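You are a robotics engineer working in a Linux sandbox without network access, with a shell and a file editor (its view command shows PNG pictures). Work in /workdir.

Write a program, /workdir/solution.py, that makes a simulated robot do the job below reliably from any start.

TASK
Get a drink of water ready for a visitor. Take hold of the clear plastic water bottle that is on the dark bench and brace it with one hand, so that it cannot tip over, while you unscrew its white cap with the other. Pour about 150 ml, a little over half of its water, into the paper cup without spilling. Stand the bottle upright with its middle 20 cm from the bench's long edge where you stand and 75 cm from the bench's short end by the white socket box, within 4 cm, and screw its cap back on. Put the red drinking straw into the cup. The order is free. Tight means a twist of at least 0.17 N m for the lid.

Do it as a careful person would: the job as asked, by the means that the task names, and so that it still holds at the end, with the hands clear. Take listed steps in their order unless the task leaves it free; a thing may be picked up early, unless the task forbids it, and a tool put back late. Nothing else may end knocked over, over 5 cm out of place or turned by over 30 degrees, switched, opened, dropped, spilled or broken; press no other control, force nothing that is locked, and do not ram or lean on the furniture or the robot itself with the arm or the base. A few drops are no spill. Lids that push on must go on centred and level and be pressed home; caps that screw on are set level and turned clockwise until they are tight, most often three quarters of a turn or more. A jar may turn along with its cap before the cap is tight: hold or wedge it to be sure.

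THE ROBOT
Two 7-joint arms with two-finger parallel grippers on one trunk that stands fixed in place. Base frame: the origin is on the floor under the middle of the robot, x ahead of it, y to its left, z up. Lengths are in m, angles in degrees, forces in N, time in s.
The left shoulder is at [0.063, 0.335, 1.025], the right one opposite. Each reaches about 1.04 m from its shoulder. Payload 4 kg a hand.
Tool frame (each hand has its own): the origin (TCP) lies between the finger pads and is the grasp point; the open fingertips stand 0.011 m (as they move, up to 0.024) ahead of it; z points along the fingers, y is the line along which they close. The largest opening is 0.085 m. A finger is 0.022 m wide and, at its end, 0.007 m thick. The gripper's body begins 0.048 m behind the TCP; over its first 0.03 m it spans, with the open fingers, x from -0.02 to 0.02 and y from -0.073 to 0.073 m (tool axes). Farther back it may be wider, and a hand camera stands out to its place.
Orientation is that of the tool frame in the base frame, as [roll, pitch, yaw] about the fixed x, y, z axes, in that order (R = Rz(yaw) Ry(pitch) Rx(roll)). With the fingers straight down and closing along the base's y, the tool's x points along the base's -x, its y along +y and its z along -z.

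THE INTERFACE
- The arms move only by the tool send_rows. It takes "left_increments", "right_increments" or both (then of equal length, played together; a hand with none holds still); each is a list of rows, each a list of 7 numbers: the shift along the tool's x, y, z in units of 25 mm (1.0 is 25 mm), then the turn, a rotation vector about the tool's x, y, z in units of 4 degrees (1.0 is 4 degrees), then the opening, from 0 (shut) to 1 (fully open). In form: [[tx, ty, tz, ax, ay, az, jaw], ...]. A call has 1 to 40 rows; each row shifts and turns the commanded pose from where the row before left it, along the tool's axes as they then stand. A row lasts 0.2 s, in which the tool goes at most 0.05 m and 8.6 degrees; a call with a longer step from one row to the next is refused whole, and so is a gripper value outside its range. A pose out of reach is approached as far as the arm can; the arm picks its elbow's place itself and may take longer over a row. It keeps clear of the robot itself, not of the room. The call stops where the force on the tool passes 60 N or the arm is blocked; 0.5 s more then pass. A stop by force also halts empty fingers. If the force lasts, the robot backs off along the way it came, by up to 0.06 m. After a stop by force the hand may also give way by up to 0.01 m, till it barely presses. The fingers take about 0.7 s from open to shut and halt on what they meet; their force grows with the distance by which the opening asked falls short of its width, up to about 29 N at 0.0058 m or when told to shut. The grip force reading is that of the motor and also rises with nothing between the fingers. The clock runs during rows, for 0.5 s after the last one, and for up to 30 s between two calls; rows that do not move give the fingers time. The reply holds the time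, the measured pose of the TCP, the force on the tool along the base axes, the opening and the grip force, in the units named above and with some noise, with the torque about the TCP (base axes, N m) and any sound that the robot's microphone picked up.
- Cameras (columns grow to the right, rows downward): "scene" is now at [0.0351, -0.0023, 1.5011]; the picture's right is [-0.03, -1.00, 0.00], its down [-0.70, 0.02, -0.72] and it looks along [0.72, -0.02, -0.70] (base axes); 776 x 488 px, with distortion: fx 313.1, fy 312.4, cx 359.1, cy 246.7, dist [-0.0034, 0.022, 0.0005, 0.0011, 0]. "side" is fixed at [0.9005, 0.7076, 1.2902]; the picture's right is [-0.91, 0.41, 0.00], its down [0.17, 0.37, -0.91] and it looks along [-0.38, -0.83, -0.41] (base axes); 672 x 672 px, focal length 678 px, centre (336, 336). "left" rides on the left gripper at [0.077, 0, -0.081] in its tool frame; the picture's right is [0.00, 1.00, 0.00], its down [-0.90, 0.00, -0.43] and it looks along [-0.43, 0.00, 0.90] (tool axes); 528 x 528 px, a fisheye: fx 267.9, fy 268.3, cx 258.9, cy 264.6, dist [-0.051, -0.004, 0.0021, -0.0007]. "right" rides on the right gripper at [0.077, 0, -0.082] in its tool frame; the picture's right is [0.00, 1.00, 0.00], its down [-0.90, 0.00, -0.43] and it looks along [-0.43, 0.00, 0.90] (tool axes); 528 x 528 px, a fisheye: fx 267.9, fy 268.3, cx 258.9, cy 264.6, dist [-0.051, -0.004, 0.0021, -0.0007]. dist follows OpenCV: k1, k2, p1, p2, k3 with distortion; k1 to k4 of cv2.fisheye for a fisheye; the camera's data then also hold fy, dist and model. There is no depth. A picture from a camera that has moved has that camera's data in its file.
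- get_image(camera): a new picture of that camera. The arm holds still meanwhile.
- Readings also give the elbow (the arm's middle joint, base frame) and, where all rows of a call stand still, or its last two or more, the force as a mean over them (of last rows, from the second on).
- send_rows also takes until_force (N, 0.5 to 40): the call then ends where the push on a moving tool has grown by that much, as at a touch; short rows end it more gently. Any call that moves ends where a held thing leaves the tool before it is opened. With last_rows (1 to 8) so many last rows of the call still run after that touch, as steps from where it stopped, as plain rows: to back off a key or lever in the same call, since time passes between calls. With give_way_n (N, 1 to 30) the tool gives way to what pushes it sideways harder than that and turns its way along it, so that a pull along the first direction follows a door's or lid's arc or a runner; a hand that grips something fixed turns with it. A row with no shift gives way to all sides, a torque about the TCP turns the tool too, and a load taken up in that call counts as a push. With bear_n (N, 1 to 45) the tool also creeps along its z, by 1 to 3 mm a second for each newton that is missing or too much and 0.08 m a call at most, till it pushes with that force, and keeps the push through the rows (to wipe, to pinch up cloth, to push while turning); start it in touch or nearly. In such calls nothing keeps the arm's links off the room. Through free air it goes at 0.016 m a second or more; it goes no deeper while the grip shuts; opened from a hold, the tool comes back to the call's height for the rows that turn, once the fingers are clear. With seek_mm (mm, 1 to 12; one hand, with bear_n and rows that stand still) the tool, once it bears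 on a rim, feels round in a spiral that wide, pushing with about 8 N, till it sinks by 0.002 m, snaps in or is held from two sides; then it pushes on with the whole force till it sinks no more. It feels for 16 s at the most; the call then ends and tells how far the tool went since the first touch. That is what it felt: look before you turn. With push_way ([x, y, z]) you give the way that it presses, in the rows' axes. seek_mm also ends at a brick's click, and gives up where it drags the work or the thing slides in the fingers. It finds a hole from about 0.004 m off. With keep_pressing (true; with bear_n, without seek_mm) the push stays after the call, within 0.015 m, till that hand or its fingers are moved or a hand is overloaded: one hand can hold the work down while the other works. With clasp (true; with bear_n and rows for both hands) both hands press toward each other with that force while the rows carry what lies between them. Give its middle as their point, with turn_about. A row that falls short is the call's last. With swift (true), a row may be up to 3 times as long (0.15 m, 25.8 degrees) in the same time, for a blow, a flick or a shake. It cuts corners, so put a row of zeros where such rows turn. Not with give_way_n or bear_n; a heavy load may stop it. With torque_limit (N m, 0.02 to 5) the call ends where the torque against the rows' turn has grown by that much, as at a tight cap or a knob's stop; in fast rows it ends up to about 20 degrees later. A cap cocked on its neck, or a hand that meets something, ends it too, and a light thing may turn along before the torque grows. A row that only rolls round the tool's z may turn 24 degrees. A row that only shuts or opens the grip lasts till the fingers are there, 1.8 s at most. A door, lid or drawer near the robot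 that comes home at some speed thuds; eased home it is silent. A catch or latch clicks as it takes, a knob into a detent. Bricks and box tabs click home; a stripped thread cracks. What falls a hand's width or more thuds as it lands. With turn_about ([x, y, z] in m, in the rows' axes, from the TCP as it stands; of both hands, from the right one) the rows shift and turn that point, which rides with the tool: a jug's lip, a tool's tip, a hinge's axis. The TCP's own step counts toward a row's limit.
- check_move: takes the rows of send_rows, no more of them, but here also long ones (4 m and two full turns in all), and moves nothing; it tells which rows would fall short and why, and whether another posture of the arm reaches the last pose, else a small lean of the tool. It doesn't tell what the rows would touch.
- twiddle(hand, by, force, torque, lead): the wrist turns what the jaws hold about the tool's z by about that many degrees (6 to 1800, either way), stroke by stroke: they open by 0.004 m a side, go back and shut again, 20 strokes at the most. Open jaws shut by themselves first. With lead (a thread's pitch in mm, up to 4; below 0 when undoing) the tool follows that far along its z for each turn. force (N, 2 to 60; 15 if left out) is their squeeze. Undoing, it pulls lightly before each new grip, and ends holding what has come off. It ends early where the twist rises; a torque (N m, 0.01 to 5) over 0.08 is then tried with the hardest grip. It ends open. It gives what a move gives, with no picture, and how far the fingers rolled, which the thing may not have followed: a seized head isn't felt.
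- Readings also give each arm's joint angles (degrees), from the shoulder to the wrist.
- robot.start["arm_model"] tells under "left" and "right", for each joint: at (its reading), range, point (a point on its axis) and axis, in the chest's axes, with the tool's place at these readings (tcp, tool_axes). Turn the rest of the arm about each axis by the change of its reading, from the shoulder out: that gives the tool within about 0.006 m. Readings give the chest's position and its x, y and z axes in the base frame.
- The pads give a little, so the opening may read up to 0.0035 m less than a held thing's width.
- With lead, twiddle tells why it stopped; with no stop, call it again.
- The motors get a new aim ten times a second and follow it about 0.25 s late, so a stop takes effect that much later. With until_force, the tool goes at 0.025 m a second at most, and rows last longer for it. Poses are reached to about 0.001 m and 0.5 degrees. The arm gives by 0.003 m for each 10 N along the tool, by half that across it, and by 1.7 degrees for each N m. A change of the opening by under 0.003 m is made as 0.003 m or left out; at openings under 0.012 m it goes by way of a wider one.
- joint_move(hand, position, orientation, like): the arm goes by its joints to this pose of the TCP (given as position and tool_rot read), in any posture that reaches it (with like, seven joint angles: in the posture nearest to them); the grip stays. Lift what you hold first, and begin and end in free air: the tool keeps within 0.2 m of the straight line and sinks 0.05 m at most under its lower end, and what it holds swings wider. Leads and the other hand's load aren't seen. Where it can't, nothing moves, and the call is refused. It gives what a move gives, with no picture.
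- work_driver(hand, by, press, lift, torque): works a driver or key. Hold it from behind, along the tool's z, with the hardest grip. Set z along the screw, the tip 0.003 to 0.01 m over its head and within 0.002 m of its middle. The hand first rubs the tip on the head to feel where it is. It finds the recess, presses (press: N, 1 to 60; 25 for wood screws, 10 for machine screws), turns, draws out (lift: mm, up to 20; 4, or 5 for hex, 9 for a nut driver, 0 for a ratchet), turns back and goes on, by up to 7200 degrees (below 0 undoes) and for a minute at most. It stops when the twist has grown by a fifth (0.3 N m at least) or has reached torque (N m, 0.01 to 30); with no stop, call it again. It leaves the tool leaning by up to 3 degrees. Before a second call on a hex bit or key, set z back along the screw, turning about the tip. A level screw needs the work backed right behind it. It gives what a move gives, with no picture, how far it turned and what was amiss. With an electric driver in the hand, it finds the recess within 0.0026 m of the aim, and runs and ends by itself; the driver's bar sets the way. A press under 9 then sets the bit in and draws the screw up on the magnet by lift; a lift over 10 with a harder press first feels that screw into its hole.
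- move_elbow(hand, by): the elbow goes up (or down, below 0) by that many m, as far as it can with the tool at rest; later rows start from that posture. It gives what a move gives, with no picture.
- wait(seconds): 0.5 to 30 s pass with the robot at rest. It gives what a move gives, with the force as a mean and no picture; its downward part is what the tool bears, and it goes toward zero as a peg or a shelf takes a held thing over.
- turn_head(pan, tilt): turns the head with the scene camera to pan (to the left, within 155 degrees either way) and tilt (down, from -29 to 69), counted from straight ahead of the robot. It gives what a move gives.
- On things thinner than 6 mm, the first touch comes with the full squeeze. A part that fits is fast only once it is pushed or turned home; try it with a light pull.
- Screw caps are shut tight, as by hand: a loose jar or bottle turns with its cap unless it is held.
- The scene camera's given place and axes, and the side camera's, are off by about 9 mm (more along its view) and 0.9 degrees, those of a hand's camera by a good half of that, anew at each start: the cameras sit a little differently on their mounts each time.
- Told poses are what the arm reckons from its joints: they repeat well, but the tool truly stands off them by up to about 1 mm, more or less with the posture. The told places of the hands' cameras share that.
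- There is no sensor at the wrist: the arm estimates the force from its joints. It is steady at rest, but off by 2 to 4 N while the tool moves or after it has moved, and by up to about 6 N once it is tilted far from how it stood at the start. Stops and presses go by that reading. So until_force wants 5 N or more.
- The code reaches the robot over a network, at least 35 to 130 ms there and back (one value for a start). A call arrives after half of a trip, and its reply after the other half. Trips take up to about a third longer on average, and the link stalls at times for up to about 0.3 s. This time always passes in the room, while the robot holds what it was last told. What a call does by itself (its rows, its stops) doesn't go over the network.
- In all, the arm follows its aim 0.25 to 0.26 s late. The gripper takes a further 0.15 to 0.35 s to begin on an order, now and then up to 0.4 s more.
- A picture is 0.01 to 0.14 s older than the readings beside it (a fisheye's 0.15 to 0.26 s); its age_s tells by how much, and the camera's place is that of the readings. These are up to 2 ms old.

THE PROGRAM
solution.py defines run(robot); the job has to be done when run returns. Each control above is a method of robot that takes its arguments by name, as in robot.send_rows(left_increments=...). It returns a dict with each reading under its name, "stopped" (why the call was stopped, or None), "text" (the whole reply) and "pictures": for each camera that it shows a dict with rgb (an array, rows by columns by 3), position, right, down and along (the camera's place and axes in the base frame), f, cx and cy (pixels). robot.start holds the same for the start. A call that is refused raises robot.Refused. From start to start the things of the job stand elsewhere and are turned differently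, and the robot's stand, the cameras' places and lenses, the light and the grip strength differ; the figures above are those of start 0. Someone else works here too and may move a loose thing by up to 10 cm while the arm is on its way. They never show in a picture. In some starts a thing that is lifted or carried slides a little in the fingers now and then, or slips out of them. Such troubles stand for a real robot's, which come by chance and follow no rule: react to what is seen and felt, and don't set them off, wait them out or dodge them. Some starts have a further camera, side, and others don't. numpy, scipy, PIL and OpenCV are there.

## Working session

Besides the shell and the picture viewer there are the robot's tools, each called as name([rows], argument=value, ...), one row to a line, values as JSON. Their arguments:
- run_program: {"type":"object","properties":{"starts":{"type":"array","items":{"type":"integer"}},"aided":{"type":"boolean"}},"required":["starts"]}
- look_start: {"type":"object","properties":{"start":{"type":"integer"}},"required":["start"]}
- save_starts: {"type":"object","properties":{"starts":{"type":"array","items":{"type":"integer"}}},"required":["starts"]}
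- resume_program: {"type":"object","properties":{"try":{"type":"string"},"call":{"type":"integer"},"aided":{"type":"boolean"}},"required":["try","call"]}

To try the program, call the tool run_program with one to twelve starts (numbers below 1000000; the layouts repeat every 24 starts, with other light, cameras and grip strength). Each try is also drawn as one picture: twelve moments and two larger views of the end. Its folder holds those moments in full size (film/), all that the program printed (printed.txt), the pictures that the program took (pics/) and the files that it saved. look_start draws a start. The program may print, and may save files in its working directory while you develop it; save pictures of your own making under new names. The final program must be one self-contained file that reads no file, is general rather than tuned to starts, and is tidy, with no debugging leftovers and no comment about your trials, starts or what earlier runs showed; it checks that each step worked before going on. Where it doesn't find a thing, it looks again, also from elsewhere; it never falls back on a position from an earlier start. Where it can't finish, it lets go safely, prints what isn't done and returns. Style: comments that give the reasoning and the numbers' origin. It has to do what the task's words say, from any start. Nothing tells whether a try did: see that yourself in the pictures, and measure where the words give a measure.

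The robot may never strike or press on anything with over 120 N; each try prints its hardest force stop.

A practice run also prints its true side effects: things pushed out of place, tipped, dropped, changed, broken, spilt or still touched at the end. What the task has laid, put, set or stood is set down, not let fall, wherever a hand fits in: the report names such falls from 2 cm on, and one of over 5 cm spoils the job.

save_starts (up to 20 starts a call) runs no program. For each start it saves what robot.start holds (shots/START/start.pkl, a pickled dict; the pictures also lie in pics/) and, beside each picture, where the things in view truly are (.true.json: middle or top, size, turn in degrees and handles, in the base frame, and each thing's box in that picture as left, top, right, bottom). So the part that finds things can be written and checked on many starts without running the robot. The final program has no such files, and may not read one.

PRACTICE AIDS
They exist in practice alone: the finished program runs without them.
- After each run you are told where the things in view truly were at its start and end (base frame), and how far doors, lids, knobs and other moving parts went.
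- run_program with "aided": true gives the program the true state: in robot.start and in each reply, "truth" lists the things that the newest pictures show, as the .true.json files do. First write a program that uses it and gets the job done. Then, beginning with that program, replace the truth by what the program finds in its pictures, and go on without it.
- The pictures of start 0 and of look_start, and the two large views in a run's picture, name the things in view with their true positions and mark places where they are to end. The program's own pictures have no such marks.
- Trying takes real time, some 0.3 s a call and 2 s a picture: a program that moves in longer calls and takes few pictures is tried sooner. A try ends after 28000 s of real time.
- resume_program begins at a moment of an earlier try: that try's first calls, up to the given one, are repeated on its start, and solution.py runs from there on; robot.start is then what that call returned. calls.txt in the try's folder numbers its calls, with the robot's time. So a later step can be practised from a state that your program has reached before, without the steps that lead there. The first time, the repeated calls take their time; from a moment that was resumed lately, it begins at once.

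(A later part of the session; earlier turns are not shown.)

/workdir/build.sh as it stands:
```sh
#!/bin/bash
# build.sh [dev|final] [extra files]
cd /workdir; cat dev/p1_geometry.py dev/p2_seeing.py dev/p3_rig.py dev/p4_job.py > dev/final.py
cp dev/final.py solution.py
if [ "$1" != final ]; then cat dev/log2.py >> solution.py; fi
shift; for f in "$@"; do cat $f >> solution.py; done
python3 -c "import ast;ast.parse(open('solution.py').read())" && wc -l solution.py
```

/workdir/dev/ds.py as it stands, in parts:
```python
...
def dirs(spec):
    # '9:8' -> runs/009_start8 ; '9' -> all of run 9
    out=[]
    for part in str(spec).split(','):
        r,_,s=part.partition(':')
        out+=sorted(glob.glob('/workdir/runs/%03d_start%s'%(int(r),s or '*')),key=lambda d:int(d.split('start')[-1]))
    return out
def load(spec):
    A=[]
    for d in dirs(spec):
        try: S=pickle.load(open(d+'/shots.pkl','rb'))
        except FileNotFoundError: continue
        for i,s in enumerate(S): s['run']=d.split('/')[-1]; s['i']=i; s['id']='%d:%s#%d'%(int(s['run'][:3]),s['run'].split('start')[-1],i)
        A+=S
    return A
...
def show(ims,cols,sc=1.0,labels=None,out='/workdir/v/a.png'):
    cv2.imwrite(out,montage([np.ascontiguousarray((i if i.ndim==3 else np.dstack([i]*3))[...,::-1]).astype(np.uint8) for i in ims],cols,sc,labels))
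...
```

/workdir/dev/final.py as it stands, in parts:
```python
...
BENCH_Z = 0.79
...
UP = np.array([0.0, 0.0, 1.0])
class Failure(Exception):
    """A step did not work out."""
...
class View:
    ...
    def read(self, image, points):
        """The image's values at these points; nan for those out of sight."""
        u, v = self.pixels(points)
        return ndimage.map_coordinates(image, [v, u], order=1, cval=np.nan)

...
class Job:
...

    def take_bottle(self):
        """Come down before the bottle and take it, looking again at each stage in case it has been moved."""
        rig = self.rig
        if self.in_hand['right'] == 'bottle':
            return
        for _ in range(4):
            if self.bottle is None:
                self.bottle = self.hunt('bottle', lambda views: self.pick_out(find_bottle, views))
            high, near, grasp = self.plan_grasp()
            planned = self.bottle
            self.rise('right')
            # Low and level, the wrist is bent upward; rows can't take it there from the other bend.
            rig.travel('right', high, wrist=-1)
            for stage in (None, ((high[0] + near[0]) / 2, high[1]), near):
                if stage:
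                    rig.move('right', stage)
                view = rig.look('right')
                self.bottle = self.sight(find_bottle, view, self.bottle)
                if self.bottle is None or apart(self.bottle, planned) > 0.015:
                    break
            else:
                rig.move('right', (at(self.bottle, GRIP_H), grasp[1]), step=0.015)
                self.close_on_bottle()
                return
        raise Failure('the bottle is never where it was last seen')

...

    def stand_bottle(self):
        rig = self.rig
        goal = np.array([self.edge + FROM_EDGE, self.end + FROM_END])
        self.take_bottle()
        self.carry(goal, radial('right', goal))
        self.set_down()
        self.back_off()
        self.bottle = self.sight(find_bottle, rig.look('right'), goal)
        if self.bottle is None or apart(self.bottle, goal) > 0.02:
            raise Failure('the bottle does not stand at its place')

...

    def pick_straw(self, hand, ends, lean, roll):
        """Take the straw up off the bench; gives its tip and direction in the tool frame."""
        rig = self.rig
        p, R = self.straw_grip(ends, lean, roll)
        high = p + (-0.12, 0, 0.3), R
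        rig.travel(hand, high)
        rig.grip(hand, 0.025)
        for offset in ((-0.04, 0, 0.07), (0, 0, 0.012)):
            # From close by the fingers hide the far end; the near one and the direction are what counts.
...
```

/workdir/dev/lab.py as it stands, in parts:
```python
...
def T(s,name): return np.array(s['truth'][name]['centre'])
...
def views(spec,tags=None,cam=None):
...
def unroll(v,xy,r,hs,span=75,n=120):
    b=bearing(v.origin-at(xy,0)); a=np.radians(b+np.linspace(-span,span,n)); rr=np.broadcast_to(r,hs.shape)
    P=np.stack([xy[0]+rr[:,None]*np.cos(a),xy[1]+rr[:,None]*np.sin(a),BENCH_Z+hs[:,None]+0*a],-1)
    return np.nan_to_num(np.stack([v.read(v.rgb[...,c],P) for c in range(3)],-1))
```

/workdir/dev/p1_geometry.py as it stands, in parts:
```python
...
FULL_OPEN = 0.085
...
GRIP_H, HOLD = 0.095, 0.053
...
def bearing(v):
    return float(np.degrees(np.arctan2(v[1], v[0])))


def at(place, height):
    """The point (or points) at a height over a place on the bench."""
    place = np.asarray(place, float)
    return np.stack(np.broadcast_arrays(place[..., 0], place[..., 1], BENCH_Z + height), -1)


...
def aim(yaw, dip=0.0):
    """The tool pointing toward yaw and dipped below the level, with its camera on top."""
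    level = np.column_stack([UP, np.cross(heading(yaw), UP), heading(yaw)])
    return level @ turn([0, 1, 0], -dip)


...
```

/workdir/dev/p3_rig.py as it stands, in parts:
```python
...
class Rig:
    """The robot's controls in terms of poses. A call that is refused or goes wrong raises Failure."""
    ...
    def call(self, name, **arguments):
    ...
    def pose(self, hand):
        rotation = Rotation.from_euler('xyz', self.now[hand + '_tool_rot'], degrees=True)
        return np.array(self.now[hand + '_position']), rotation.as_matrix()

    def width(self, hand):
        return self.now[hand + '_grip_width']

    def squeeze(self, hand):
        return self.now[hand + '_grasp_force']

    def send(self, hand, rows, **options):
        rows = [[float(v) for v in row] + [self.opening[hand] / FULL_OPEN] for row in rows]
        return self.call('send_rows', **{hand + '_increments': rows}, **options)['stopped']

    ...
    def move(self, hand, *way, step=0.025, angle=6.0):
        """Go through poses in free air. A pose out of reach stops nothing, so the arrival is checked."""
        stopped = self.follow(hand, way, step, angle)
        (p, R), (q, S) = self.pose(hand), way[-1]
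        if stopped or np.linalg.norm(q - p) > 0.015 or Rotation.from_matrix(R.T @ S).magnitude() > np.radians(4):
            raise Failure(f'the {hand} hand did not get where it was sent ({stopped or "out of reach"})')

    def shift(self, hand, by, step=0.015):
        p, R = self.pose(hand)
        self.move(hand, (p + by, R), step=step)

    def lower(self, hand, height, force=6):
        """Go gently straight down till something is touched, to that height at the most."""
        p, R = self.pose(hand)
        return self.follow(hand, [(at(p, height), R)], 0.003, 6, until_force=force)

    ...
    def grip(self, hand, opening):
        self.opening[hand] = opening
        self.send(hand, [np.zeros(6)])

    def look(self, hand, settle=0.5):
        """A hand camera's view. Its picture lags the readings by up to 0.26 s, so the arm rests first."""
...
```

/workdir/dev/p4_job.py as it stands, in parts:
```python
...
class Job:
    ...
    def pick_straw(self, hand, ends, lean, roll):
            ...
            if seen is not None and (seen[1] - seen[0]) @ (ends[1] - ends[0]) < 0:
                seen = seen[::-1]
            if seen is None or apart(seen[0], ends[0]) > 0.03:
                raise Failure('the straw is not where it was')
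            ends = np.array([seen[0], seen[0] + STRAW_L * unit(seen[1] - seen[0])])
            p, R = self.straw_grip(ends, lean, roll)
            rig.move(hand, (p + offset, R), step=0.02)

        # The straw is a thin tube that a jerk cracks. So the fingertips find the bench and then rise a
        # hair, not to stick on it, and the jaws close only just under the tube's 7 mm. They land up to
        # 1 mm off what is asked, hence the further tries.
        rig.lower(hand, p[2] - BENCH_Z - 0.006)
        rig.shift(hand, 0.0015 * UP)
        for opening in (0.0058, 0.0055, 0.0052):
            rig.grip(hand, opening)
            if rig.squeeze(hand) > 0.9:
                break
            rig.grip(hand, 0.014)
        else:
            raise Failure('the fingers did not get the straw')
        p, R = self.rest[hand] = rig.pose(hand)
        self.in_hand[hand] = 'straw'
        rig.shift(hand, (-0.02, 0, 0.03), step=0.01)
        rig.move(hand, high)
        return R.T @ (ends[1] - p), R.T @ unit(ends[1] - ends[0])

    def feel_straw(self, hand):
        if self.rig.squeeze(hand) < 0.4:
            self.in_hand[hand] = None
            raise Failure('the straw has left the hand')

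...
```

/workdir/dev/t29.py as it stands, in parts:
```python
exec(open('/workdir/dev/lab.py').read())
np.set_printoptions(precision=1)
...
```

```bash
cd /workdir && sed -n 160,175p runs/017_start60/calls.txt | cut -c1-200; ls runs; grep -h "0.0052\|w 0.002\|w 0.003\|w 0.004" runs/01[0-5]*/log.txt | grep -v pic | cut -c1-200 | head -20
cat > solution.py <<'EOF'
import numpy as np
def run(robot):
    def g(o):
        r = robot.send_rows(left_increments=[[0,0,0,0,0,0,o/0.085]])
        return r
    # rise clear of the straw, jaws in free air
    robot.send_rows(left_increments=[[0,0,-1,0,0,0,0.025/0.085]]*2)
    for ask in (0.0058,0.0056,0.0055,0.0054,0.0053,0.0052,0.005,0.0048,0.0045,0.004,0.003):
        out=[]
        for wide in (0.014,0.014,0.014,0.025,0.025):
            g(wide); r=g(ask); r2=robot.wait(seconds=0.5)
            out.append('%.1f/%.1f>%.1f'%(1000*r['left_grip_width'],r['left_grasp_force'],1000*r2['left_grip_width']))
        print(ask,' '.join(out))
EOF
```

```text
160 306.8 s wait
161 306.9 s get_image
162 310.1 s send_rows
163 311.2 s wait
164 311.3 s get_image
165 313.0 s send_rows
166 315.2 s send_rows
167 316.0 s send_rows
168 317.6 s send_rows
169 318.9 s send_rows
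170 319.9 s send_rows
171 321.1 s send_rows
172 322.3 s send_rows
173 323.7 s send_rows
174 326.7 s send_rows
175 332.4 s send_rows
003_start0
004_start0
005_start0
006_start0
007_start0
008_start1
009_start2
009_start3
009_start4
009_start5
009_start6
009_start7
009_start8
009_start9
010_start4
010_start5
010_start6
010_start7
011_start4
011_start7
012_start4
012_start6
012_start7
013_start6
013_start7
014_start10
014_start11
014_start12
014_start13
014_start14
014_start15
014_start16
014_start7
015_start11
015_start17
015_start8
016_start18
016_start19
016_start20
016_start21
016_start22
016_start23
016_start8
017_start48
017_start49
017_start50
017_start51
017_start52
017_start53
017_start54
017_start55
017_start57
017_start58
017_start59
017_start60
   92.0 send_ro l [0.7107, 0.2351, 0.8165] q [2, 59, 2, 54, -18, 67, -84] F [0.1, -0.5, 2.1] w 0.0033 19.8 
   94.6 send_ro l [0.7105, 0.235, 0.8204] q [2, 59, 2, 54, -18, 68, -84] F [0.4, 0.1, 1.5] w 0.0033 19.8 
   95.7 send_ro l [0.7107, 0.2351, 0.8163] q [2, 59, 2, 54, -18, 67, -84] F [0.2, 0.5, 2.0] w 0.0033 19.8 
   107.6 send_ro l [0.7604, 0.1849, 0.8165] q [6, 70, 3, 31, -18, 79, -92] F [-1.7, 0.2, 1.2] w 0.0052 4.3 
   110.2 send_ro l [0.7601, 0.185, 0.8205] q [6, 69, 3, 30, -18, 80, -92] F [-1.8, 0.7, -0.3] w 0.0052 4.1 
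   111.3 send_ro l [0.7604, 0.1849, 0.8165] q [6, 70, 3, 31, -18, 79, -92] F [-1.8, 0.7, 1.4] w 0.0052 4.3 
   62.0 send_ro l [0.7604, 0.1398, 0.821] q [5, 70, 1, 32, -27, 77, -89] F [0.8, 1.0, -1.7] w 0.0052 4.7 
   63.1 send_ro l [0.7602, 0.1396, 0.8165] q [5, 70, 1, 32, -27, 77, -88] F [1.0, 1.0, 0.8] w 0.0052 4.9 
   409.1 send_ro l [0.7102, 0.235, 0.8464] q [2, 57, 1, 52, -17, 71, -86] F [-0.2, 1.0, 0.6] w 0.0045 0.0 
   411.0 send_ro l [0.7102, 0.235, 0.8464] q [2, 57, 1, 52, -17, 71, -86] F [-0.1, 1.1, 0.7] w 0.0045 0.0 
   411.8 send_ro l [0.7102, 0.235, 0.8464] q [2, 57, 1, 52, -17, 71, -86] F [-0.1, 1.1, 0.6] w 0.0045 0.1 
   419.1 send_ro l [0.7102, 0.235, 0.8464] q [2, 57, 1, 52, -17, 71, -86] F [-0.2, 1.0, 0.6] w 0.0045 0.1 
   420.9 send_ro l [0.7102, 0.235, 0.8464] q [2, 57, 1, 52, -17, 71, -86] F [-0.1, 0.9, 0.6] w 0.0045 0.1 
   421.7 send_ro l [0.7102, 0.235, 0.8464] q [2, 57, 1, 52, -17, 71, -86] F [0.0, 1.0, 0.6] w 0.0045 0.1 
   424.1 send_ro l [0.7102, 0.235, 0.8464] q [2, 57, 1, 52, -17, 71, -86] F [0.1, 0.9, 0.6] w 0.0048 0.0 
   426.1 send_ro l [0.7102, 0.235, 0.8464] q [2, 57, 1, 52, -17, 71, -86] F [-0.1, 0.8, 0.6] w 0.0048 0.1 
   426.9 send_ro l [0.7102, 0.235, 0.8464] q [2, 57, 1, 52, -17, 71, -86] F [-0.1, 0.9, 0.7] w 0.0048 0.0 
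   429.2 send_ro l [0.7102, 0.235, 0.8464] q [2, 57, 1, 52, -17, 71, -86] F [-0.1, 0.8, 0.7] w 0.0039 0.2 
   431.1 send_ro l [0.7102, 0.235, 0.8464] q [2, 57, 1, 52, -17, 71, -86] F [-0.1, 0.8, 0.7] w 0.0039 0.1 
   432.0 send_ro l [0.7102, 0.235, 0.8464] q [2, 57, 1, 52, -17, 71, -86] F [-0.1, 0.9, 0.7] w 0.0039 0.0 
```

resume_program(try="017_start60", call=167, aided=true)

```text
start 60: the program ran to its end; ended at 513 s after 166 calls; force stops 0; side effects: none; picture: runs/018_start60/film.png
truly, at the start (base frame, m): water bottle middle [0.874, 0.003, 0.89], turned -79.0 degrees; paper cup middle [0.733, -0.294, 0.846], turned -96.0 degrees; demo bench top [1.04, 0.09, 0.79], turned -90.0 degrees; drinking straw middle [0.76, 0.137, 0.793], turned 0.0 degrees
truly, at the end (base frame, m): water bottle middle [0.857, 0.152, 0.89], turned -74.0 degrees; paper cup middle [0.733, -0.294, 0.846], turned -96.0 degrees; demo bench top [1.04, 0.09, 0.79], turned -90.0 degrees; drinking straw middle [0.76, 0.137, 0.793], turned 0.0 degrees; lid middle [0.857, 0.152, 0.989], turned -159.0 degrees; flag desk stand middle [0.975, 0.21, 0.806], turned -90.0 degrees; flag desk stand middle [0.98, 0.3, 0.806], turned -90.0 degrees; locating pin middle [0.998, 0.107, 0.845], turned -90.0 degrees; pin block middle [0.98, 0.08, 0.803], turned -90.0 degrees; locating pin middle [0.998, 0.089, 0.845], turned -90.0 degrees; locating pin middle [0.998, 0.071, 0.845], turned -90.0 degrees; locating pin middle [0.998, 0.053, 0.845], turned -90.0 degrees; hex key middle [0.97, -0.03, 0.792], turned -10.0 degrees; bolt middle [1.115, 0.315, 0.803], turned 0.0 degrees; parts bin middle [1.115, 0.3, 0.822], turned -90.0 degrees; kitchen scale tare button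 middle [1.094, 0.045, 0.809], slid to -0.0 (shut 0.0, open 0.002)
truly, parts that move: kitchen scale tare button slides from 0 (shut) to 2 (open) mm: -0 at the start, -0 to -0 on the way, -0 at the end; turntable plate turns from 0 (shut) to 360 (open) degrees: 0 at the start, 0 to 0 on the way, 0 at the end
0.0058 6.8/0.0>6.8 5.6/0.0>5.6 4.8/0.1>4.8 6.0/0.0>6.0 6.4/0.0>6.4
0.0056 4.8/0.0>4.8 5.2/0.1>5.2 4.8/0.0>4.8 5.6/0.0>5.6 5.6/0.1>5.6
0.0055 5.2/0.1>5.2 4.8/0.0>4.8 5.6/0.1>5.6 5.2/0.0>5.2 6.4/0.0>6.4
0.0054 4.4/0.0>4.4 5.2/0.0>5.2 4.8/0.1>4.8 5.2/0.0>5.2 4.8/0.0>4.8
0.0053 6.0/0.1>6.0 6.0/0.1>6.0 5.6/0.1>5.6 5.6/0.0>5.6 5.2/0.1>5.2
0.0052 4.8/0.1>4.8 5.6/0.1>5.6 5.6/0.2>5.6 5.6/0.1>5.6 4.8/0.0>4.8
0.005 4.0/0.1>4.0 4.0/0.0>4.0 4.0/0.1>4.0 4.4/0.1>4.4 4.8/0.0>4.8
0.0048 4.0/0.1>4.0 3.6/0.1>3.6 5.6/0.1>5.6 5.6/0.0>5.6 5.2/0.1>5.2
0.0045 4.0/0.0>4.0 4.4/0.0>4.4 4.8/0.0>4.8 3.6/0.1>3.6 3.6/0.1>3.6
0.004 3.2/0.1>3.2 4.8/0.1>4.8 3.6/0.0>3.6 3.2/0.1>3.2 4.4/0.1>4.4
0.003 2.9/0.1>2.9 3.6/0.0>3.6 3.2/0.1>3.2 2.3/0.1>2.3 2.9/0.1>2.9
```

```bash
cd /workdir && cat > solution.py <<'EOF'
import numpy as np
def run(robot):
    def g(o):
        r = robot.send_rows(left_increments=[[0,0,0,0,0,0,o/0.085]])
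        return r
    for ask,n in ((0.0062,12),(0.0060,20),(0.0058,25),(0.0055,20),(0.0052,20),(0.0049,20)):
        out=[]
        for _ in range(n):
            g(0.014); r=g(ask); r2=robot.wait(seconds=0.5)
            out.append((round(1000*r2['left_grip_width'],1),r['left_grasp_force'],r2['left_grasp_force']))
            if r2['left_grasp_force']>10: break
        print(ask,' '.join('%s/%s,%s'%o for o in sorted(out)))
        if out[-1][2]>10: break
EOF
```

```text
(no output)
```

resume_program(try="017_start60", call=167, aided=true)

```text
start 60: the program ran to its end; ended at 556 s after 207 calls; force stops 0; side effects: straw broken; straw is still touched; picture: runs/019_start60/film.png
truly, at the start (base frame, m): water bottle middle [0.874, 0.003, 0.89], turned -79.0 degrees; paper cup middle [0.733, -0.294, 0.846], turned -96.0 degrees; demo bench top [1.04, 0.09, 0.79], turned -90.0 degrees; drinking straw middle [0.76, 0.137, 0.793], turned 0.0 degrees
truly, at the end (base frame, m): water bottle middle [0.857, 0.152, 0.89], turned -74.0 degrees; paper cup middle [0.733, -0.294, 0.846], turned -96.0 degrees; demo bench top [1.04, 0.09, 0.79], turned -90.0 degrees; drinking straw middle [0.761, 0.138, 0.793], turned 2.0 degrees; lid middle [0.857, 0.152, 0.989], turned -159.0 degrees; flag desk stand middle [0.975, 0.21, 0.806], turned -90.0 degrees; pin block middle [0.98, 0.08, 0.803], turned -90.0 degrees; flag desk stand middle [0.98, 0.3, 0.806], turned -90.0 degrees; locating pin middle [0.998, 0.107, 0.845], turned -90.0 degrees; locating pin middle [0.998, 0.089, 0.845], turned -90.0 degrees; locating pin middle [0.998, 0.071, 0.845], turned -90.0 degrees; locating pin middle [0.998, 0.053, 0.845], turned -90.0 degrees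; hex key middle [0.97, -0.03, 0.792], turned -10.0 degrees; kitchen scale tare button middle [1.094, 0.045, 0.809], slid to -0.0 (shut 0.0, open 0.002); bolt middle [1.115, 0.315, 0.803], turned 0.0 degrees; parts bin middle [1.115, 0.3, 0.822], turned -90.0 degrees
truly, parts that move: kitchen scale tare button slides from 0 (shut) to 2 (open) mm: -0 at the start, -0 to -0 on the way, -0 at the end
0.0062 6.0/1.0,1.6 6.0/1.3,0.7 6.0/1.4,1.2 6.0/1.6,1.3 6.4/0.1,0.2 6.4/0.1,0.4 6.4/0.3,0.2 6.4/0.3,0.8 6.4/0.5,0.8 6.4/0.6,0.8 6.4/1.3,0.4 6.8/0.1,0.1
0.006 6.0/0.8,1.0 6.0/1.2,1.7 6.0/1.3,1.8 6.0/1.5,1.2 6.0/1.7,1.6 6.0/1.8,1.7 6.0/2.0,1.4 6.4/0.0,0.0 6.4/0.1,0.1 6.4/0.1,0.5 6.4/0.2,0.0 6.4/0.2,0.0 6.4/0.3,0.1 6.4/0.3,0.8 6.4/0.4,0.7 6.4/0.6,0.3 6.4/0.6,1.2 6.4/0.7,0.8 6.4/0.9,0.6 6.4/1.0,1.0
0.0058 6.0/1.1,1.6 6.0/1.2,1.7 6.0/1.6,1.7 6.0/1.6,2.0 6.0/1.6,2.1 6.0/1.8,1.5 6.0/1.9,1.9 6.0/2.0,1.4 6.4/0.0,0.0 6.4/0.0,0.2 6.4/0.1,0.5 6.4/0.1,0.6 6.4/0.2,0.3 6.4/0.3,0.3 6.4/0.3,0.5 6.4/0.3,0.5 6.4/0.4,0.1 6.4/0.4,0.7 6.4/0.4,1.1 6.4/0.6,0.6 6.4/0.6,0.7 6.4/0.7,0.8 6.4/0.8,1.0 6.4/1.0,1.1 6.8/0.3,0.6
0.0055 2.3/18.7,18.8 5.6/2.6,2.5 5.6/2.8,2.9 5.6/2.8,3.1 5.6/2.9,2.8 5.6/3.0,2.8 5.6/3.2,2.8 6.4/0.3,0.8 6.4/0.5,0.6 6.4/0.6,0.4 6.4/0.6,1.2 6.4/1.1,0.3
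```

```bash
cd /workdir && python3 - <<'EOF'
import re
p='dev/p4_job.py'; s=open(p).read()
old=s[s.index("        # The straw is a thin tube that a jerk cracks."):s.index("        p, R = self.rest[hand] = rig.pose(hand)\n        self.in_hand[hand] = 'straw'")]
new='''        # The fingertips find the bench and then rise a hair, so as not to stick on it and close with a jerk.
        rig.lower(hand, p[2] - BENCH_Z - 0.006)
        rig.shift(hand, 0.0015 * UP)
        # The straw is a thin tube: it is held from about 6 mm down and crushed under 4.6 mm. The jaws land
        # by chance up to 1 mm off what is asked, so they ask for what is safe till one closing holds.
        for _ in range(15):
            rig.grip(hand, 0.0059)
            if rig.light_squeeze(hand) > 1:
                break
            rig.grip(hand, 0.014)
        else:
            raise Failure('the fingers did not get the straw')
'''
s=s.replace(old,new)
s=s.replace("        if self.rig.squeeze(hand) < 0.4:\n","        if self.rig.light_squeeze(hand) < 0.4:\n")
open(p,'w').write(s)
p='dev/p3_rig.py'; s=open(p).read()
s=s.replace('''    def send(self, hand, rows''','''    def light_squeeze(self, hand):
        """The mean of four readings of the grip force, since each has some 0.4 N of noise."""
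        return np.mean([self.call('wait', seconds=0.5)[hand + '_grasp_force'] for _ in range(4)])

    def send(self, hand, rows''')
open(p,'w').write(s)
EOF
./build.sh dev
cat > dev/t30.py <<'EOF'
import sys,json,glob,itertools; sys.path.insert(0,'/workdir/dev')
from ds import *
for d in dirs('14,15,16,17'):
    S=pickle.load(open(d+'/shots.pkl','rb'))
    first={}
    for s in S:
        for k in s['fresh']:
            if k not in first and 'centre' in s['truth'][k]: first[k]=s['truth'][k]['centre']
    print(d[-11:],first.get('water bottle'),first.get('paper cup'),first.get('drinking straw'))
EOF
python3 dev/t30.py; ls runs/017_start60; python3 -c "
import pickle
S=pickle.load(open('/workdir/runs/017_start60/shots.pkl','rb'))
print(S[-1]['truth'])"
```

```text
1222 solution.py
/014_start7 [0.928, -0.161, 0.89] [0.891, -0.303, 0.846] [0.76, 0.087, 0.793]
014_start10 [0.724, -0.061, 0.89] [0.793, -0.354, 0.846] [0.76, 0.137, 0.793]
014_start11 [0.876, -0.149, 0.89] [0.7, -0.326, 0.846] [0.71, 0.137, 0.793]
014_start12 [0.874, 0.003, 0.89] [0.733, -0.294, 0.846] [0.76, 0.137, 0.793]
014_start13 [0.842, 0.097, 0.89] [0.792, -0.215, 0.846] [0.76, 0.137, 0.793]
014_start14 [0.702, -0.101, 0.89] [0.818, -0.266, 0.846] [0.76, 0.087, 0.793]
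014_start15 [0.898, -0.117, 0.89] [0.663, -0.096, 0.846] [0.71, 0.137, 0.793]
014_start16 [0.901, 0.166, 0.89] [0.755, -0.332, 0.846] [0.76, 0.187, 0.793]
/015_start8 [0.637, 0.039, 0.89] [0.693, -0.074, 0.846] [0.71, 0.137, 0.793]
015_start11 [0.876, -0.149, 0.89] [0.7, -0.326, 0.846] [0.71, 0.137, 0.793]
015_start17 [0.868, -0.051, 0.89] [0.7, -0.416, 0.846] [0.76, 0.087, 0.793]
/016_start8 [0.637, 0.039, 0.89] [0.693, -0.074, 0.846] [0.71, 0.137, 0.793]
016_start18 [0.836, -0.102, 0.89] [0.652, -0.322, 0.846] [0.71, 0.187, 0.793]
016_start19 [0.908, -0.166, 0.89] [0.641, -0.305, 0.846] [0.71, 0.137, 0.793]
016_start20 [0.955, -0.125, 0.89] [0.774, -0.247, 0.846] [0.76, 0.137, 0.793]
016_start21 [0.839, -0.158, 0.89] [0.895, -0.306, 0.846] [0.76, 0.087, 0.793]
016_start22 [0.721, -0.06, 0.89] [0.861, -0.228, 0.846] [0.76, 0.137, 0.793]
016_start23 [0.738, -0.051, 0.89] [0.859, -0.204, 0.846] [0.76, 0.137, 0.793]
017_start48 [0.845, -0.024, 0.89] [0.771, -0.191, 0.846] [0.76, 0.137, 0.793]
017_start49 [0.827, -0.113, 0.89] [0.784, -0.327, 0.846] [0.76, 0.087, 0.793]
017_start50 [0.816, -0.132, 0.89] [0.798, -0.246, 0.846] [0.71, 0.137, 0.793]
017_start51 [0.876, -0.09, 0.89] [0.727, -0.3, 0.846] [0.76, 0.187, 0.793]
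017_start52 [0.816, 0.084, 0.89] [0.765, -0.273, 0.846] [0.71, 0.187, 0.793]
017_start53 [0.745, -0.005, 0.89] [0.661, -0.302, 0.846] [0.71, 0.187, 0.793]
017_start54 [0.835, -0.051, 0.89] [0.886, -0.216, 0.846] [0.76, 0.137, 0.793]
017_start55 [0.928, -0.161, 0.89] [0.891, -0.303, 0.846] [0.76, 0.087, 0.793]
017_start57 [0.684, 0.033, 0.89] [0.902, -0.117, 0.846] [0.76, 0.187, 0.793]
017_start58 [0.724, -0.061, 0.89] [0.793, -0.354, 0.846] [0.76, 0.137, 0.793]
017_start59 [0.876, -0.149, 0.89] [0.7, -0.326, 0.846] [0.71, 0.137, 0.793]
017_start60 [0.874, 0.003, 0.89] [0.733, -0.294, 0.846] [0.76, 0.137, 0.793]
calls.txt
film
film.png
log.txt
pics
printed.txt
shots.pkl
solution.py
{'water bottle': {'name': 'water bottle', 'centre': [0.857, 0.152, 0.89], 'size': [0.064, 0.064, 0.201], 'yaw': -74.0, 'tilt': 0, 'foot_top_z': [0.79, 0.991]}, 'paper cup': {'name': 'paper cup', 'centre': [0.733, -0.294, 0.846], 'size': [0.09, 0.088, 0.112], 'yaw': -96.0, 'tilt': 0, 'foot_top_z': [0.79, 0.902]}, 'demo bench': {'name': 'demo bench', 'top': [1.04, 0.09, 0.79], 'size': [1.36, 0.74], 'yaw': -90.0}, 'drinking straw': {'name': 'drinking straw', 'centre': [0.713, -0.27, 0.89], 'size': [0.007, 0.007, 0.225], 'yaw': -142.0, 'tilt': 148, 'foot_top_z': [0.792, 0.987]}, 'lid': {'name': 'lid', 'centre': [0.857, 0.152, 0.989], 'size': [0.032, 0.032, 0.012], 'yaw': -159.0, 'tilt': 0, 'foot_top_z': [0.983, 0.995]}}
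```

run_program(starts=[61,62,63,64,65,80,84,87])

```text
start 61: the program ran to its end; ended at 347 s after 192 calls; force stops 0; side effects: none; picture: runs/020_start61/film.png
truly, at the start (base frame, m): water bottle middle [0.842, 0.097, 0.89], turned -46.0 degrees; paper cup middle [0.792, -0.215, 0.846], turned -170.0 degrees; demo bench top [1.04, 0.09, 0.79], turned -90.0 degrees; drinking straw middle [0.76, 0.137, 0.793], turned 0.0 degrees
truly, at the end (base frame, m): water bottle middle [0.864, 0.155, 0.89], turned -45.0 degrees; paper cup middle [0.792, -0.215, 0.846], turned -170.0 degrees; demo bench top [1.04, 0.09, 0.79], turned -90.0 degrees; drinking straw middle [0.765, -0.198, 0.892], turned -124.0 degrees; lid middle [0.864, 0.155, 0.988], turned -134.0 degrees; small checkered flag middle [0.984, -0.527, 0.937], turned 90.0 degrees; flag cloth middle [1.026, -0.508, 0.968], its own corners [[0.985, -0.523, 0.949], [1.06, -0.485, 0.889], [1.067, -0.573, 0.94], [0.988, -0.52, 1.05]], 37% lying open
truly, parts that move: button slides from 0 (shut) to 2 (open) mm: -0 at the start, -0 to -0 on the way, -0 at the end; kitchen scale tare button slides from 0 (shut) to 2 (open) mm: -0 at the start, -0 to -0 on the way, -0 at the end; turntable plate turns from 0 (shut) to 360 (open) degrees: 0 at the start, 0 to 0 on the way, 0 at the end
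The drink is ready.

start 62: the program ran to its end; ended at 393 s after 215 calls; force stops 0; side effects: none; picture: runs/020_start62/film.png
truly, at the start (base frame, m): water bottle middle [0.702, -0.101, 0.89], turned -49.0 degrees; paper cup middle [0.818, -0.266, 0.846], turned 34.0 degrees; demo bench top [1.04, 0.04, 0.79], turned -90.0 degrees; drinking straw middle [0.76, 0.087, 0.793], turned 0.0 degrees; lid middle [0.702, -0.101, 0.988], turned -49.0 degrees
truly, at the end (base frame, m): water bottle middle [0.861, 0.098, 0.89], turned -18.0 degrees; paper cup middle [0.818, -0.266, 0.846], turned 34.0 degrees; demo bench top [1.04, 0.04, 0.79], turned -90.0 degrees; drinking straw middle [0.849, -0.271, 0.892], turned -121.0 degrees; lid middle [0.861, 0.098, 0.988], turned 92.0 degrees; small checkered flag middle [0.984, -0.577, 0.937], turned 90.0 degrees; flag cloth middle [1.026, -0.559, 0.968], its own corners [[0.985, -0.573, 0.949], [1.059, -0.535, 0.889], [1.066, -0.623, 0.94], [0.988, -0.57, 1.05]], 37% lying open; hex key middle [0.97, -0.08, 0.792], turned -10.0 degrees
truly, parts that move: kitchen scale tare button slides from 0 (shut) to 2 (open) mm: -0 at the start, -0 to -0 on the way, -0 at the end; button slides from 0 (shut) to 2 (open) mm: -0 at the start, -0 to -0 on the way, -0 at the end; turntable plate turns from 0 (shut) to 360 (open) degrees: 0 at the start, 0 to 0 on the way, 0 at the end
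While opening the bottle: the bottle has slid in the fingers.
The drink is ready.

start 63: the program ran to its end; ended at 350 s after 201 calls; force stops 0; side effects: none; picture: runs/020_start63/film.png
truly, at the start (base frame, m): water bottle middle [0.898, -0.117, 0.89], turned 153.0 degrees; paper cup middle [0.663, -0.096, 0.846], turned 3.0 degrees; demo bench top [0.99, 0.09, 0.79], turned -90.0 degrees; drinking straw middle [0.71, 0.137, 0.793], turned 0.0 degrees
truly, at the end (base frame, m): water bottle middle [0.811, 0.147, 0.89], turned 136.0 degrees; paper cup middle [0.663, -0.096, 0.846], turned 3.0 degrees; demo bench top [0.99, 0.09, 0.79], turned -90.0 degrees; drinking straw middle [0.695, -0.094, 0.892], turned -125.0 degrees; lid middle [0.811, 0.147, 0.988], turned 49.0 degrees
truly, parts that move: button slides from 0 (shut) to 2 (open) mm: -0 at the start, -0 to -0 on the way, -0 at the end; turntable plate turns from 0 (shut) to 360 (open) degrees: 0 at the start, 0 to 0 on the way, 0 at the end; kitchen scale tare button slides from 0 (shut) to 2 (open) mm: -0 at the start, -0 to -0 on the way, -0 at the end
The drink is ready.

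start 64: the program ran to its end; ended at 352 s after 195 calls; force stops 0; side effects: none; picture: runs/020_start64/film.png
truly, at the start (base frame, m): water bottle middle [0.901, 0.166, 0.89], turned -179.0 degrees; paper cup middle [0.755, -0.332, 0.846], turned -84.0 degrees; demo bench top [1.04, 0.14, 0.79], turned -90.0 degrees; drinking straw middle [0.76, 0.187, 0.793], turned 0.0 degrees
truly, at the end (base frame, m): water bottle middle [0.865, 0.195, 0.89], turned 178.0 degrees; paper cup middle [0.755, -0.332, 0.846], turned -84.0 degrees; demo bench top [1.04, 0.14, 0.79], turned -90.0 degrees; drinking straw middle [0.785, -0.321, 0.892], turned -128.0 degrees; small checkered flag middle [0.984, -0.477, 0.937], turned 90.0 degrees; flag cloth middle [1.026, -0.459, 0.968], its own corners [[0.985, -0.473, 0.949], [1.059, -0.435, 0.889], [1.066, -0.523, 0.94], [0.988, -0.47, 1.05]], 37% lying open; sponge middle [0.96, -0.32, 0.806]
truly, parts that move: kitchen scale tare button slides from 0 (shut) to 2 (open) mm: -0 at the start, -0 to -0 on the way, -0 at the end; button slides from 0 (shut) to 2 (open) mm: -0 at the start, -0 to -0 on the way, -0 at the end; turntable plate turns from 0 (shut) to 360 (open) degrees: 0 at the start, 0 to 0 on the way, 0 at the end
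The drink is ready.

start 65: the program ran to its end; ended at 354 s after 195 calls; force stops 0; side effects: none; picture: runs/020_start65/film.png
truly, at the start (base frame, m): water bottle middle [0.868, -0.051, 0.89], turned -135.0 degrees; paper cup middle [0.7, -0.416, 0.846], turned -16.0 degrees; demo bench top [1.04, 0.04, 0.79], turned -90.0 degrees; drinking straw middle [0.76, 0.087, 0.793], turned 0.0 degrees; lid middle [0.868, -0.051, 0.988], turned -135.0 degrees
truly, at the end (base frame, m): water bottle middle [0.864, 0.107, 0.89], turned -135.0 degrees; paper cup middle [0.7, -0.416, 0.846], turned -16.0 degrees; demo bench top [1.04, 0.04, 0.79], turned -90.0 degrees; drinking straw middle [0.678, -0.393, 0.892], turned -144.0 degrees
truly, parts that move: kitchen scale tare button slides from 0 (shut) to 2 (open) mm: -0 at the start, -0 to -0 on the way, -0 at the end; button slides from 0 (shut) to 2 (open) mm: -0 at the start, -0 to -0 on the way, -0 at the end; turntable plate turns from 0 (shut) to 360 (open) degrees: 0 at the start, 0 to 0 on the way, 0 at the end
The drink is ready.

start 80: the program ran to its end; ended at 356 s after 197 calls; force stops 0; side effects: none; picture: runs/020_start80/film.png
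truly, at the start (base frame, m): water bottle middle [0.637, 0.039, 0.89], turned 71.0 degrees; paper cup middle [0.693, -0.074, 0.846], turned 175.0 degrees; demo bench top [0.99, 0.09, 0.79], turned -90.0 degrees; drinking straw middle [0.71, 0.137, 0.793], turned 0.0 degrees; lid middle [0.637, 0.039, 0.988], turned 71.0 degrees
truly, at the end (base frame, m): water bottle middle [0.807, 0.153, 0.89], turned 114.0 degrees; paper cup middle [0.693, -0.074, 0.846], turned 175.0 degrees; demo bench top [0.99, 0.09, 0.79], turned -90.0 degrees; drinking straw middle [0.71, -0.047, 0.892], turned -124.0 degrees; lid middle [0.807, 0.153, 0.989], turned 21.0 degrees
truly, parts that move: kitchen scale tare button slides from 0 (shut) to 2 (open) mm: -0 at the start, -0 to -0 on the way, -0 at the end; button slides from 0 (shut) to 2 (open) mm: -0 at the start, -0 to -0 on the way, -0 at the end
While opening the bottle: the bottle has slid in the fingers.
The drink is ready.

start 84: the program ran to its end; ended at 353 s after 192 calls; force stops 0; side effects: none; picture: runs/020_start84/film.png
truly, at the start (base frame, m): water bottle middle [0.874, 0.003, 0.89], turned -79.0 degrees; paper cup middle [0.733, -0.294, 0.846], turned -96.0 degrees; demo bench top [1.04, 0.09, 0.79], turned -90.0 degrees; drinking straw middle [0.76, 0.137, 0.793], turned 0.0 degrees
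truly, at the end (base frame, m): water bottle middle [0.857, 0.148, 0.89], turned -75.0 degrees; paper cup middle [0.733, -0.294, 0.846], turned -96.0 degrees; demo bench top [1.04, 0.09, 0.79], turned -90.0 degrees; drinking straw middle [0.72, -0.323, 0.892], turned -128.0 degrees; lid middle [0.857, 0.148, 0.988], turned -165.0 degrees
truly, parts that move: button slides from 0 (shut) to 2 (open) mm: -0 at the start, -0 to -0 on the way, -0 at the end; turntable plate turns from 0 (shut) to 360 (open) degrees: 0 at the start, 0 to 0 on the way, 0 at the end; kitchen scale tare button slides from 0 (shut) to 2 (open) mm: -0 at the start, -0 to -0 on the way, -0 at the end
The drink is ready.

start 87: the program ran to its end; ended at 354 s after 201 calls; force stops 0; side effects: none; picture: runs/020_start87/film.png
truly, at the start (base frame, m): water bottle middle [0.898, -0.117, 0.89], turned 153.0 degrees; paper cup middle [0.663, -0.096, 0.846], turned 3.0 degrees; demo bench top [0.99, 0.09, 0.79], turned -90.0 degrees; drinking straw middle [0.71, 0.137, 0.793], turned 0.0 degrees
truly, at the end (base frame, m): water bottle middle [0.815, 0.152, 0.89], turned 138.0 degrees; paper cup middle [0.663, -0.096, 0.846], turned 3.0 degrees; demo bench top [0.99, 0.09, 0.79], turned -90.0 degrees; drinking straw middle [0.642, -0.073, 0.892], turned -139.0 degrees; lid middle [0.815, 0.152, 0.989], turned 48.0 degrees
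truly, parts that move: button slides from 0 (shut) to 2 (open) mm: -0 at the start, -0 to -0 on the way, -0 at the end; turntable plate turns from 0 (shut) to 360 (open) degrees: 0 at the start, 0 to 0 on the way, 0 at the end; kitchen scale tare button slides from 0 (shut) to 2 (open) mm: -0 at the start, -0 to -0 on the way, -0 at the end
The drink is ready.
```

```bash
cd /workdir && cat > dev/t31.py <<'EOF'
exec(open('/workdir/dev/lab.py').read())
ims=[];lab=[]
for spec in ('17:48','17:53','17:57','16:22'):
    V=list(views(spec))
    before=[(s,v) for s,v in V if s['tag'].startswith('take_bottle')][1:3]
    after=[(s,v) for s,v in V if s['tag'].startswith('pick_straw')][-1:]+[(s,v) for s,v in V if s['tag']=='stand_bottle']
    for s,v in before[-1:]+after:
        b=T(s,'water bottle'); hs=np.arange(0.12,-0.005,-0.0004)
        im=unroll(v,b[:2],0.031,hs,span=80,n=150).astype(np.uint8).copy()
        for h in np.arange(0,0.121,0.01):
            y=int((0.12-h)/0.0004); cv2.line(im,(0,y),(8,y),(255,255,0),1); cv2.putText(im,'%d'%round(h*1000),(10,y+3),0,0.3,(255,255,0))
        ims.append(im); lab.append(s['id'])
show(ims,6,1.4,lab)
EOF
python3 dev/t31.py
```

```text
(no output)
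```

View /workdir/v/a.png

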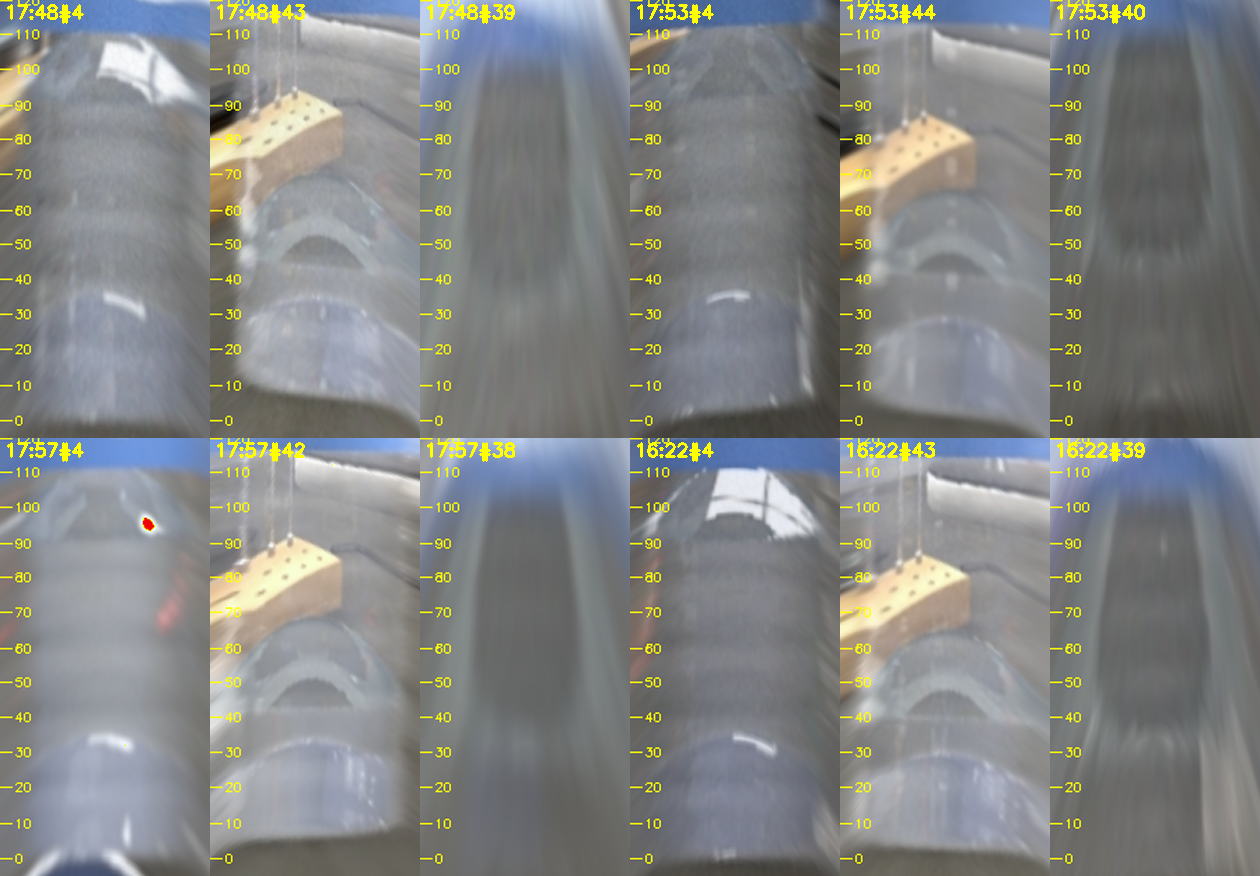

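```bash
cd /workdir && grep -n "close_on_bottle\|water_in" runs/017_start48/log.txt | sed -e 's/q \[.*\] F/F/' | cut -c1-150
cat dev/p1_geometry.py dev/p2_seeing.py dev/p3_rig.py > solution.py; cat >> solution.py <<'EOF'
def run(robot):
    rig=Rig(robot); rig.opening['right']=HOLD; rig.opening['left']=0.0 if rig.width('left')<0.04 else FULL_OPEN
    p,R=rig.pose('right'); out=[]
    for k in range(6):
        rig.move('right',(p+0.004*UP,R),step=0.002)
        rig.call('wait',seconds=2)
        a=rig.call('wait',seconds=20)
        rig.grip('right',0.075)
        rig.call('wait',seconds=2)
        b=rig.call('wait',seconds=20)
        print(np.round(np.subtract(a['right_contact_force'],b['right_contact_force']),2),np.round(np.subtract(a['right_ft_torque'],b['right_ft_torque']),3),a['right_contact_force'],a['right_position'][2],b['right_position'][2])
        rig.move('right',(p,R),step=0.002)
        rig.grip('right',HOLD)
EOF
```

```text
32: 18 pic 5 right close_on_bottle<take_bottle<brace_bottle<open_bottle tle[0.845, -0.024, 0.89]/0 cup[0.771, -0.191, 0.846]/0 raw[0.76, 0.137, 0.793]
34: 19 37.5 send_ r close_on_bottle [0.8433, -0.0272, 0.8852] F [0.7, -2.4, 0.8] w 0.0852 0.0 
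35: 20 39.5 send_ r close_on_bottle [0.843, -0.0267, 0.8845] F [0.5, -2.1, 1.5] w 0.0569 15.3 
36: 22 pic 6 right close_on_bottle<take_bottle<brace_bottle<open_bottle tle[0.846, -0.026, 0.891]/0 cup[0.771, -0.191, 0.846]/0 raw[0.76, 0.137, 0.793
50: 36 pic 10 right close_on_bottle<brace_bottle<open_bottle tle[0.708, 0.363, 0.89]/0 cup[0.771, -0.191, 0.846]/0 raw[0.76, 0.137, 0.793]/90 lid[0.70
52: 37 60.6 send_ r close_on_bottle [0.7082, 0.3603, 0.8816] F [0.6, -2.0, 0.6] w 0.0852 0.0 
53: 38 62.5 send_ r close_on_bottle [0.7085, 0.3604, 0.882] F [0.2, -2.5, 0.5] w 0.0569 15.4 
54: 40 pic 11 right close_on_bottle<brace_bottle<open_bottle tle[0.71, 0.363, 0.891]/0 cup[0.771, -0.191, 0.846]/0 raw[0.76, 0.137, 0.793]/90 lid[0.71
95:      > water_in_cup None
98:      > water_in_cup None
101:      > water_in_cup None
104:      > water_in_cup None
107:      > water_in_cup None
110:      > water_in_cup 48.73348735101781
113:      > water_in_cup 93.63844362397575
116:      > water_in_cup 128.87697344869872
119:      > water_in_cup 150.24125857580842
125:      > water_in_cup 154.20279611851998
139:118 pic 33 right close_on_bottle<brace_bottle<close_bottle tle[0.707, 0.361, 0.89]/0 cup[0.771, -0.191, 0.846]/0 raw[0.76, 0.137, 0.793]/90 lid[0.
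141:119 209.2 send_ r close_on_bottle [0.7072, 0.3582, 0.8851] F [2.7, -4.6, -1.1] w 0.0852 0.1 
142:120 211.2 send_ r close_on_bottle [0.7071, 0.3587, 0.8855] F [2.9, -2.7, 1.3] w 0.0564 11.6 
143:122 pic 34 right close_on_bottle<brace_bottle<close_bottle tle[0.708, 0.361, 0.891]/0 cup[0.771, -0.191, 0.846]/0 raw[0.76, 0.137, 0.793]/90 lid[0
```

resume_program(try="017_start48", call=40)

```text
start 48: the program ran to its end; ended at 376 s after 48 calls; force stops 0; side effects: water is still touched; picture: runs/021_start48/film.png
truly, at the start (base frame, m): water bottle middle [0.845, -0.024, 0.89], turned -137.0 degrees; paper cup middle [0.771, -0.191, 0.846], turned -167.0 degrees; demo bench top [1.04, 0.09, 0.79], turned -90.0 degrees; drinking straw middle [0.76, 0.137, 0.793], turned 0.0 degrees
truly, at the end (base frame, m): water bottle middle [0.714, 0.367, 0.89], turned -87.0 degrees; paper cup middle [0.771, -0.191, 0.846], turned -167.0 degrees; demo bench top [1.04, 0.09, 0.79], turned -90.0 degrees; drinking straw middle [0.76, 0.137, 0.793], turned 0.0 degrees; lid middle [0.714, 0.367, 0.988], turned -87.0 degrees; flag desk stand middle [0.98, 0.3, 0.806], turned -90.0 degrees; flag desk stand middle [0.975, 0.21, 0.806], turned -90.0 degrees; folded cleaning cloth middle [1.0, 0.52, 0.8], turned -90.0 degrees; pin block middle [0.98, 0.08, 0.803], turned -90.0 degrees; bolt middle [1.115, 0.315, 0.803], turned 0.0 degrees; parts bin middle [1.115, 0.3, 0.822], turned -90.0 degrees; washer middle [1.14, 0.278, 0.795], turned 0.0 degrees
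truly, parts that move: turntable plate turns from 0 (shut) to 360 (open) degrees: 0 at the start, 0 to 0 on the way, 0 at the end
[ 1.8 -0.5 -3. ] [0.05 0.05 0.17] [1.6, -3.0, -2.2] 0.8848 0.885
[-0.4  1.3 -3.7] [ 0.11 -0.08 -0.23] [-0.8, -2.7, -2.4] 0.8847 0.8847
[ 0.5  0.2 -2.5] [ 0.06 -0.04 -0.07] [0.5, -2.9, -2.7] 0.8848 0.8859
[ 1.4  1.  -4.3] [ 0.15 -0.18 -0.07] [3.0, -1.5, -2.0] 0.8844 0.8854
[-0.5 -2.  -2.6] [-0.17  0.01  0.05] [0.7, -2.4, -1.9] 0.8845 0.8853
[ 0.6  0.  -4.4] [ 0.16 -0.11  0.06] [2.8, -1.4, -2.7] 0.8841 0.8851
```

resume_program(try="017_start48", call=122)

```text
start 48: the program ran to its end; ended at 527 s after 48 calls; force stops 0; side effects: water is still touched; water/cap is still touched; picture: runs/022_start48/film.png
truly, at the start (base frame, m): water bottle middle [0.845, -0.024, 0.89], turned -137.0 degrees; paper cup middle [0.771, -0.191, 0.846], turned -167.0 degrees; demo bench top [1.04, 0.09, 0.79], turned -90.0 degrees; drinking straw middle [0.76, 0.137, 0.793], turned 0.0 degrees
truly, at the end (base frame, m): water bottle middle [0.713, 0.366, 0.891], turned -88.0 degrees; paper cup middle [0.771, -0.191, 0.846], turned -167.0 degrees; demo bench top [1.04, 0.09, 0.79], turned -90.0 degrees; drinking straw middle [0.76, 0.137, 0.793], turned 0.0 degrees; lid middle [0.687, 0.461, 1.013], turned 82.0 degrees; flag desk stand middle [0.98, 0.3, 0.806], turned -90.0 degrees; flag desk stand middle [0.975, 0.21, 0.806], turned -90.0 degrees; folded cleaning cloth middle [1.0, 0.52, 0.8], turned -90.0 degrees; pin block middle [0.98, 0.08, 0.803], turned -90.0 degrees; bolt middle [1.115, 0.315, 0.803], turned 0.0 degrees; parts bin middle [1.115, 0.3, 0.822], turned -90.0 degrees
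[-0.3 -0.2 -1.1] [-0.03  0.   -0.05] [2.3, -2.4, 0.1] 0.8894 0.8885
[ 0.6  0.7 -2.1] [ 0.03 -0.03 -0.02] [2.8, -2.4, -0.5] 0.8884 0.8893
[ 0.6 -0.1 -1.6] [ 0.06 -0.03  0.09] [2.2, -1.7, -1.1] 0.8893 0.8893
[-0.3  0.  -0.7] [-0.05  0.08 -0.07] [0.7, -0.6, -0.9] 0.889 0.889
[ 0.3  1.  -2.8] [ 0.14 -0.21 -0.12] [0.8, -1.7, -2.8] 0.8898 0.8887
[ 0.  -0.3 -1.9] [ 0.08 -0.05  0.05] [-0.2, -2.2, -2.1] 0.8884 0.8885
```

```bash
cd /workdir && cat dev/p1_geometry.py dev/p2_seeing.py dev/p3_rig.py dev/p4_job.py dev/log2.py > solution.py; cat >> solution.py <<'EOF'
def _run(robot):
    rig=Rig(robot); rig.opening['left']=0.0 if rig.width('left')<0.04 else FULL_OPEN
    rig.grip('right',FULL_OPEN)
    p,R=rig.pose('right'); yaw=bearing(R[:,2])
    rig.move('right',(p-0.06*R[:,2],R)); rig.look('right')
    for h,d in ((0.07,0.06),(0.055,0.06),(0.055,0.1)):
        rig.move('right',(at(p-d*R[:,2],h),R)); rig.look('right')
    rig.move('right',(at(p-0.1*R[:,2],0.1),R),(at(p-0.12*R[:,2],0.3),aim(yaw,15)))
    cup=np.array([0.771,-0.191])
    for dip,h,d in ((65,0.17,0.04),(50,0.16,0.05),(35,0.16,0.06),(65,0.14,0.04)):
        rig.move('right',(at(cup-(d,0),h+0.08),aim(0,dip)),(at(cup-(d,0),h),aim(0,dip))); rig.look('right')
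EOF
```

```text
(no output)
```

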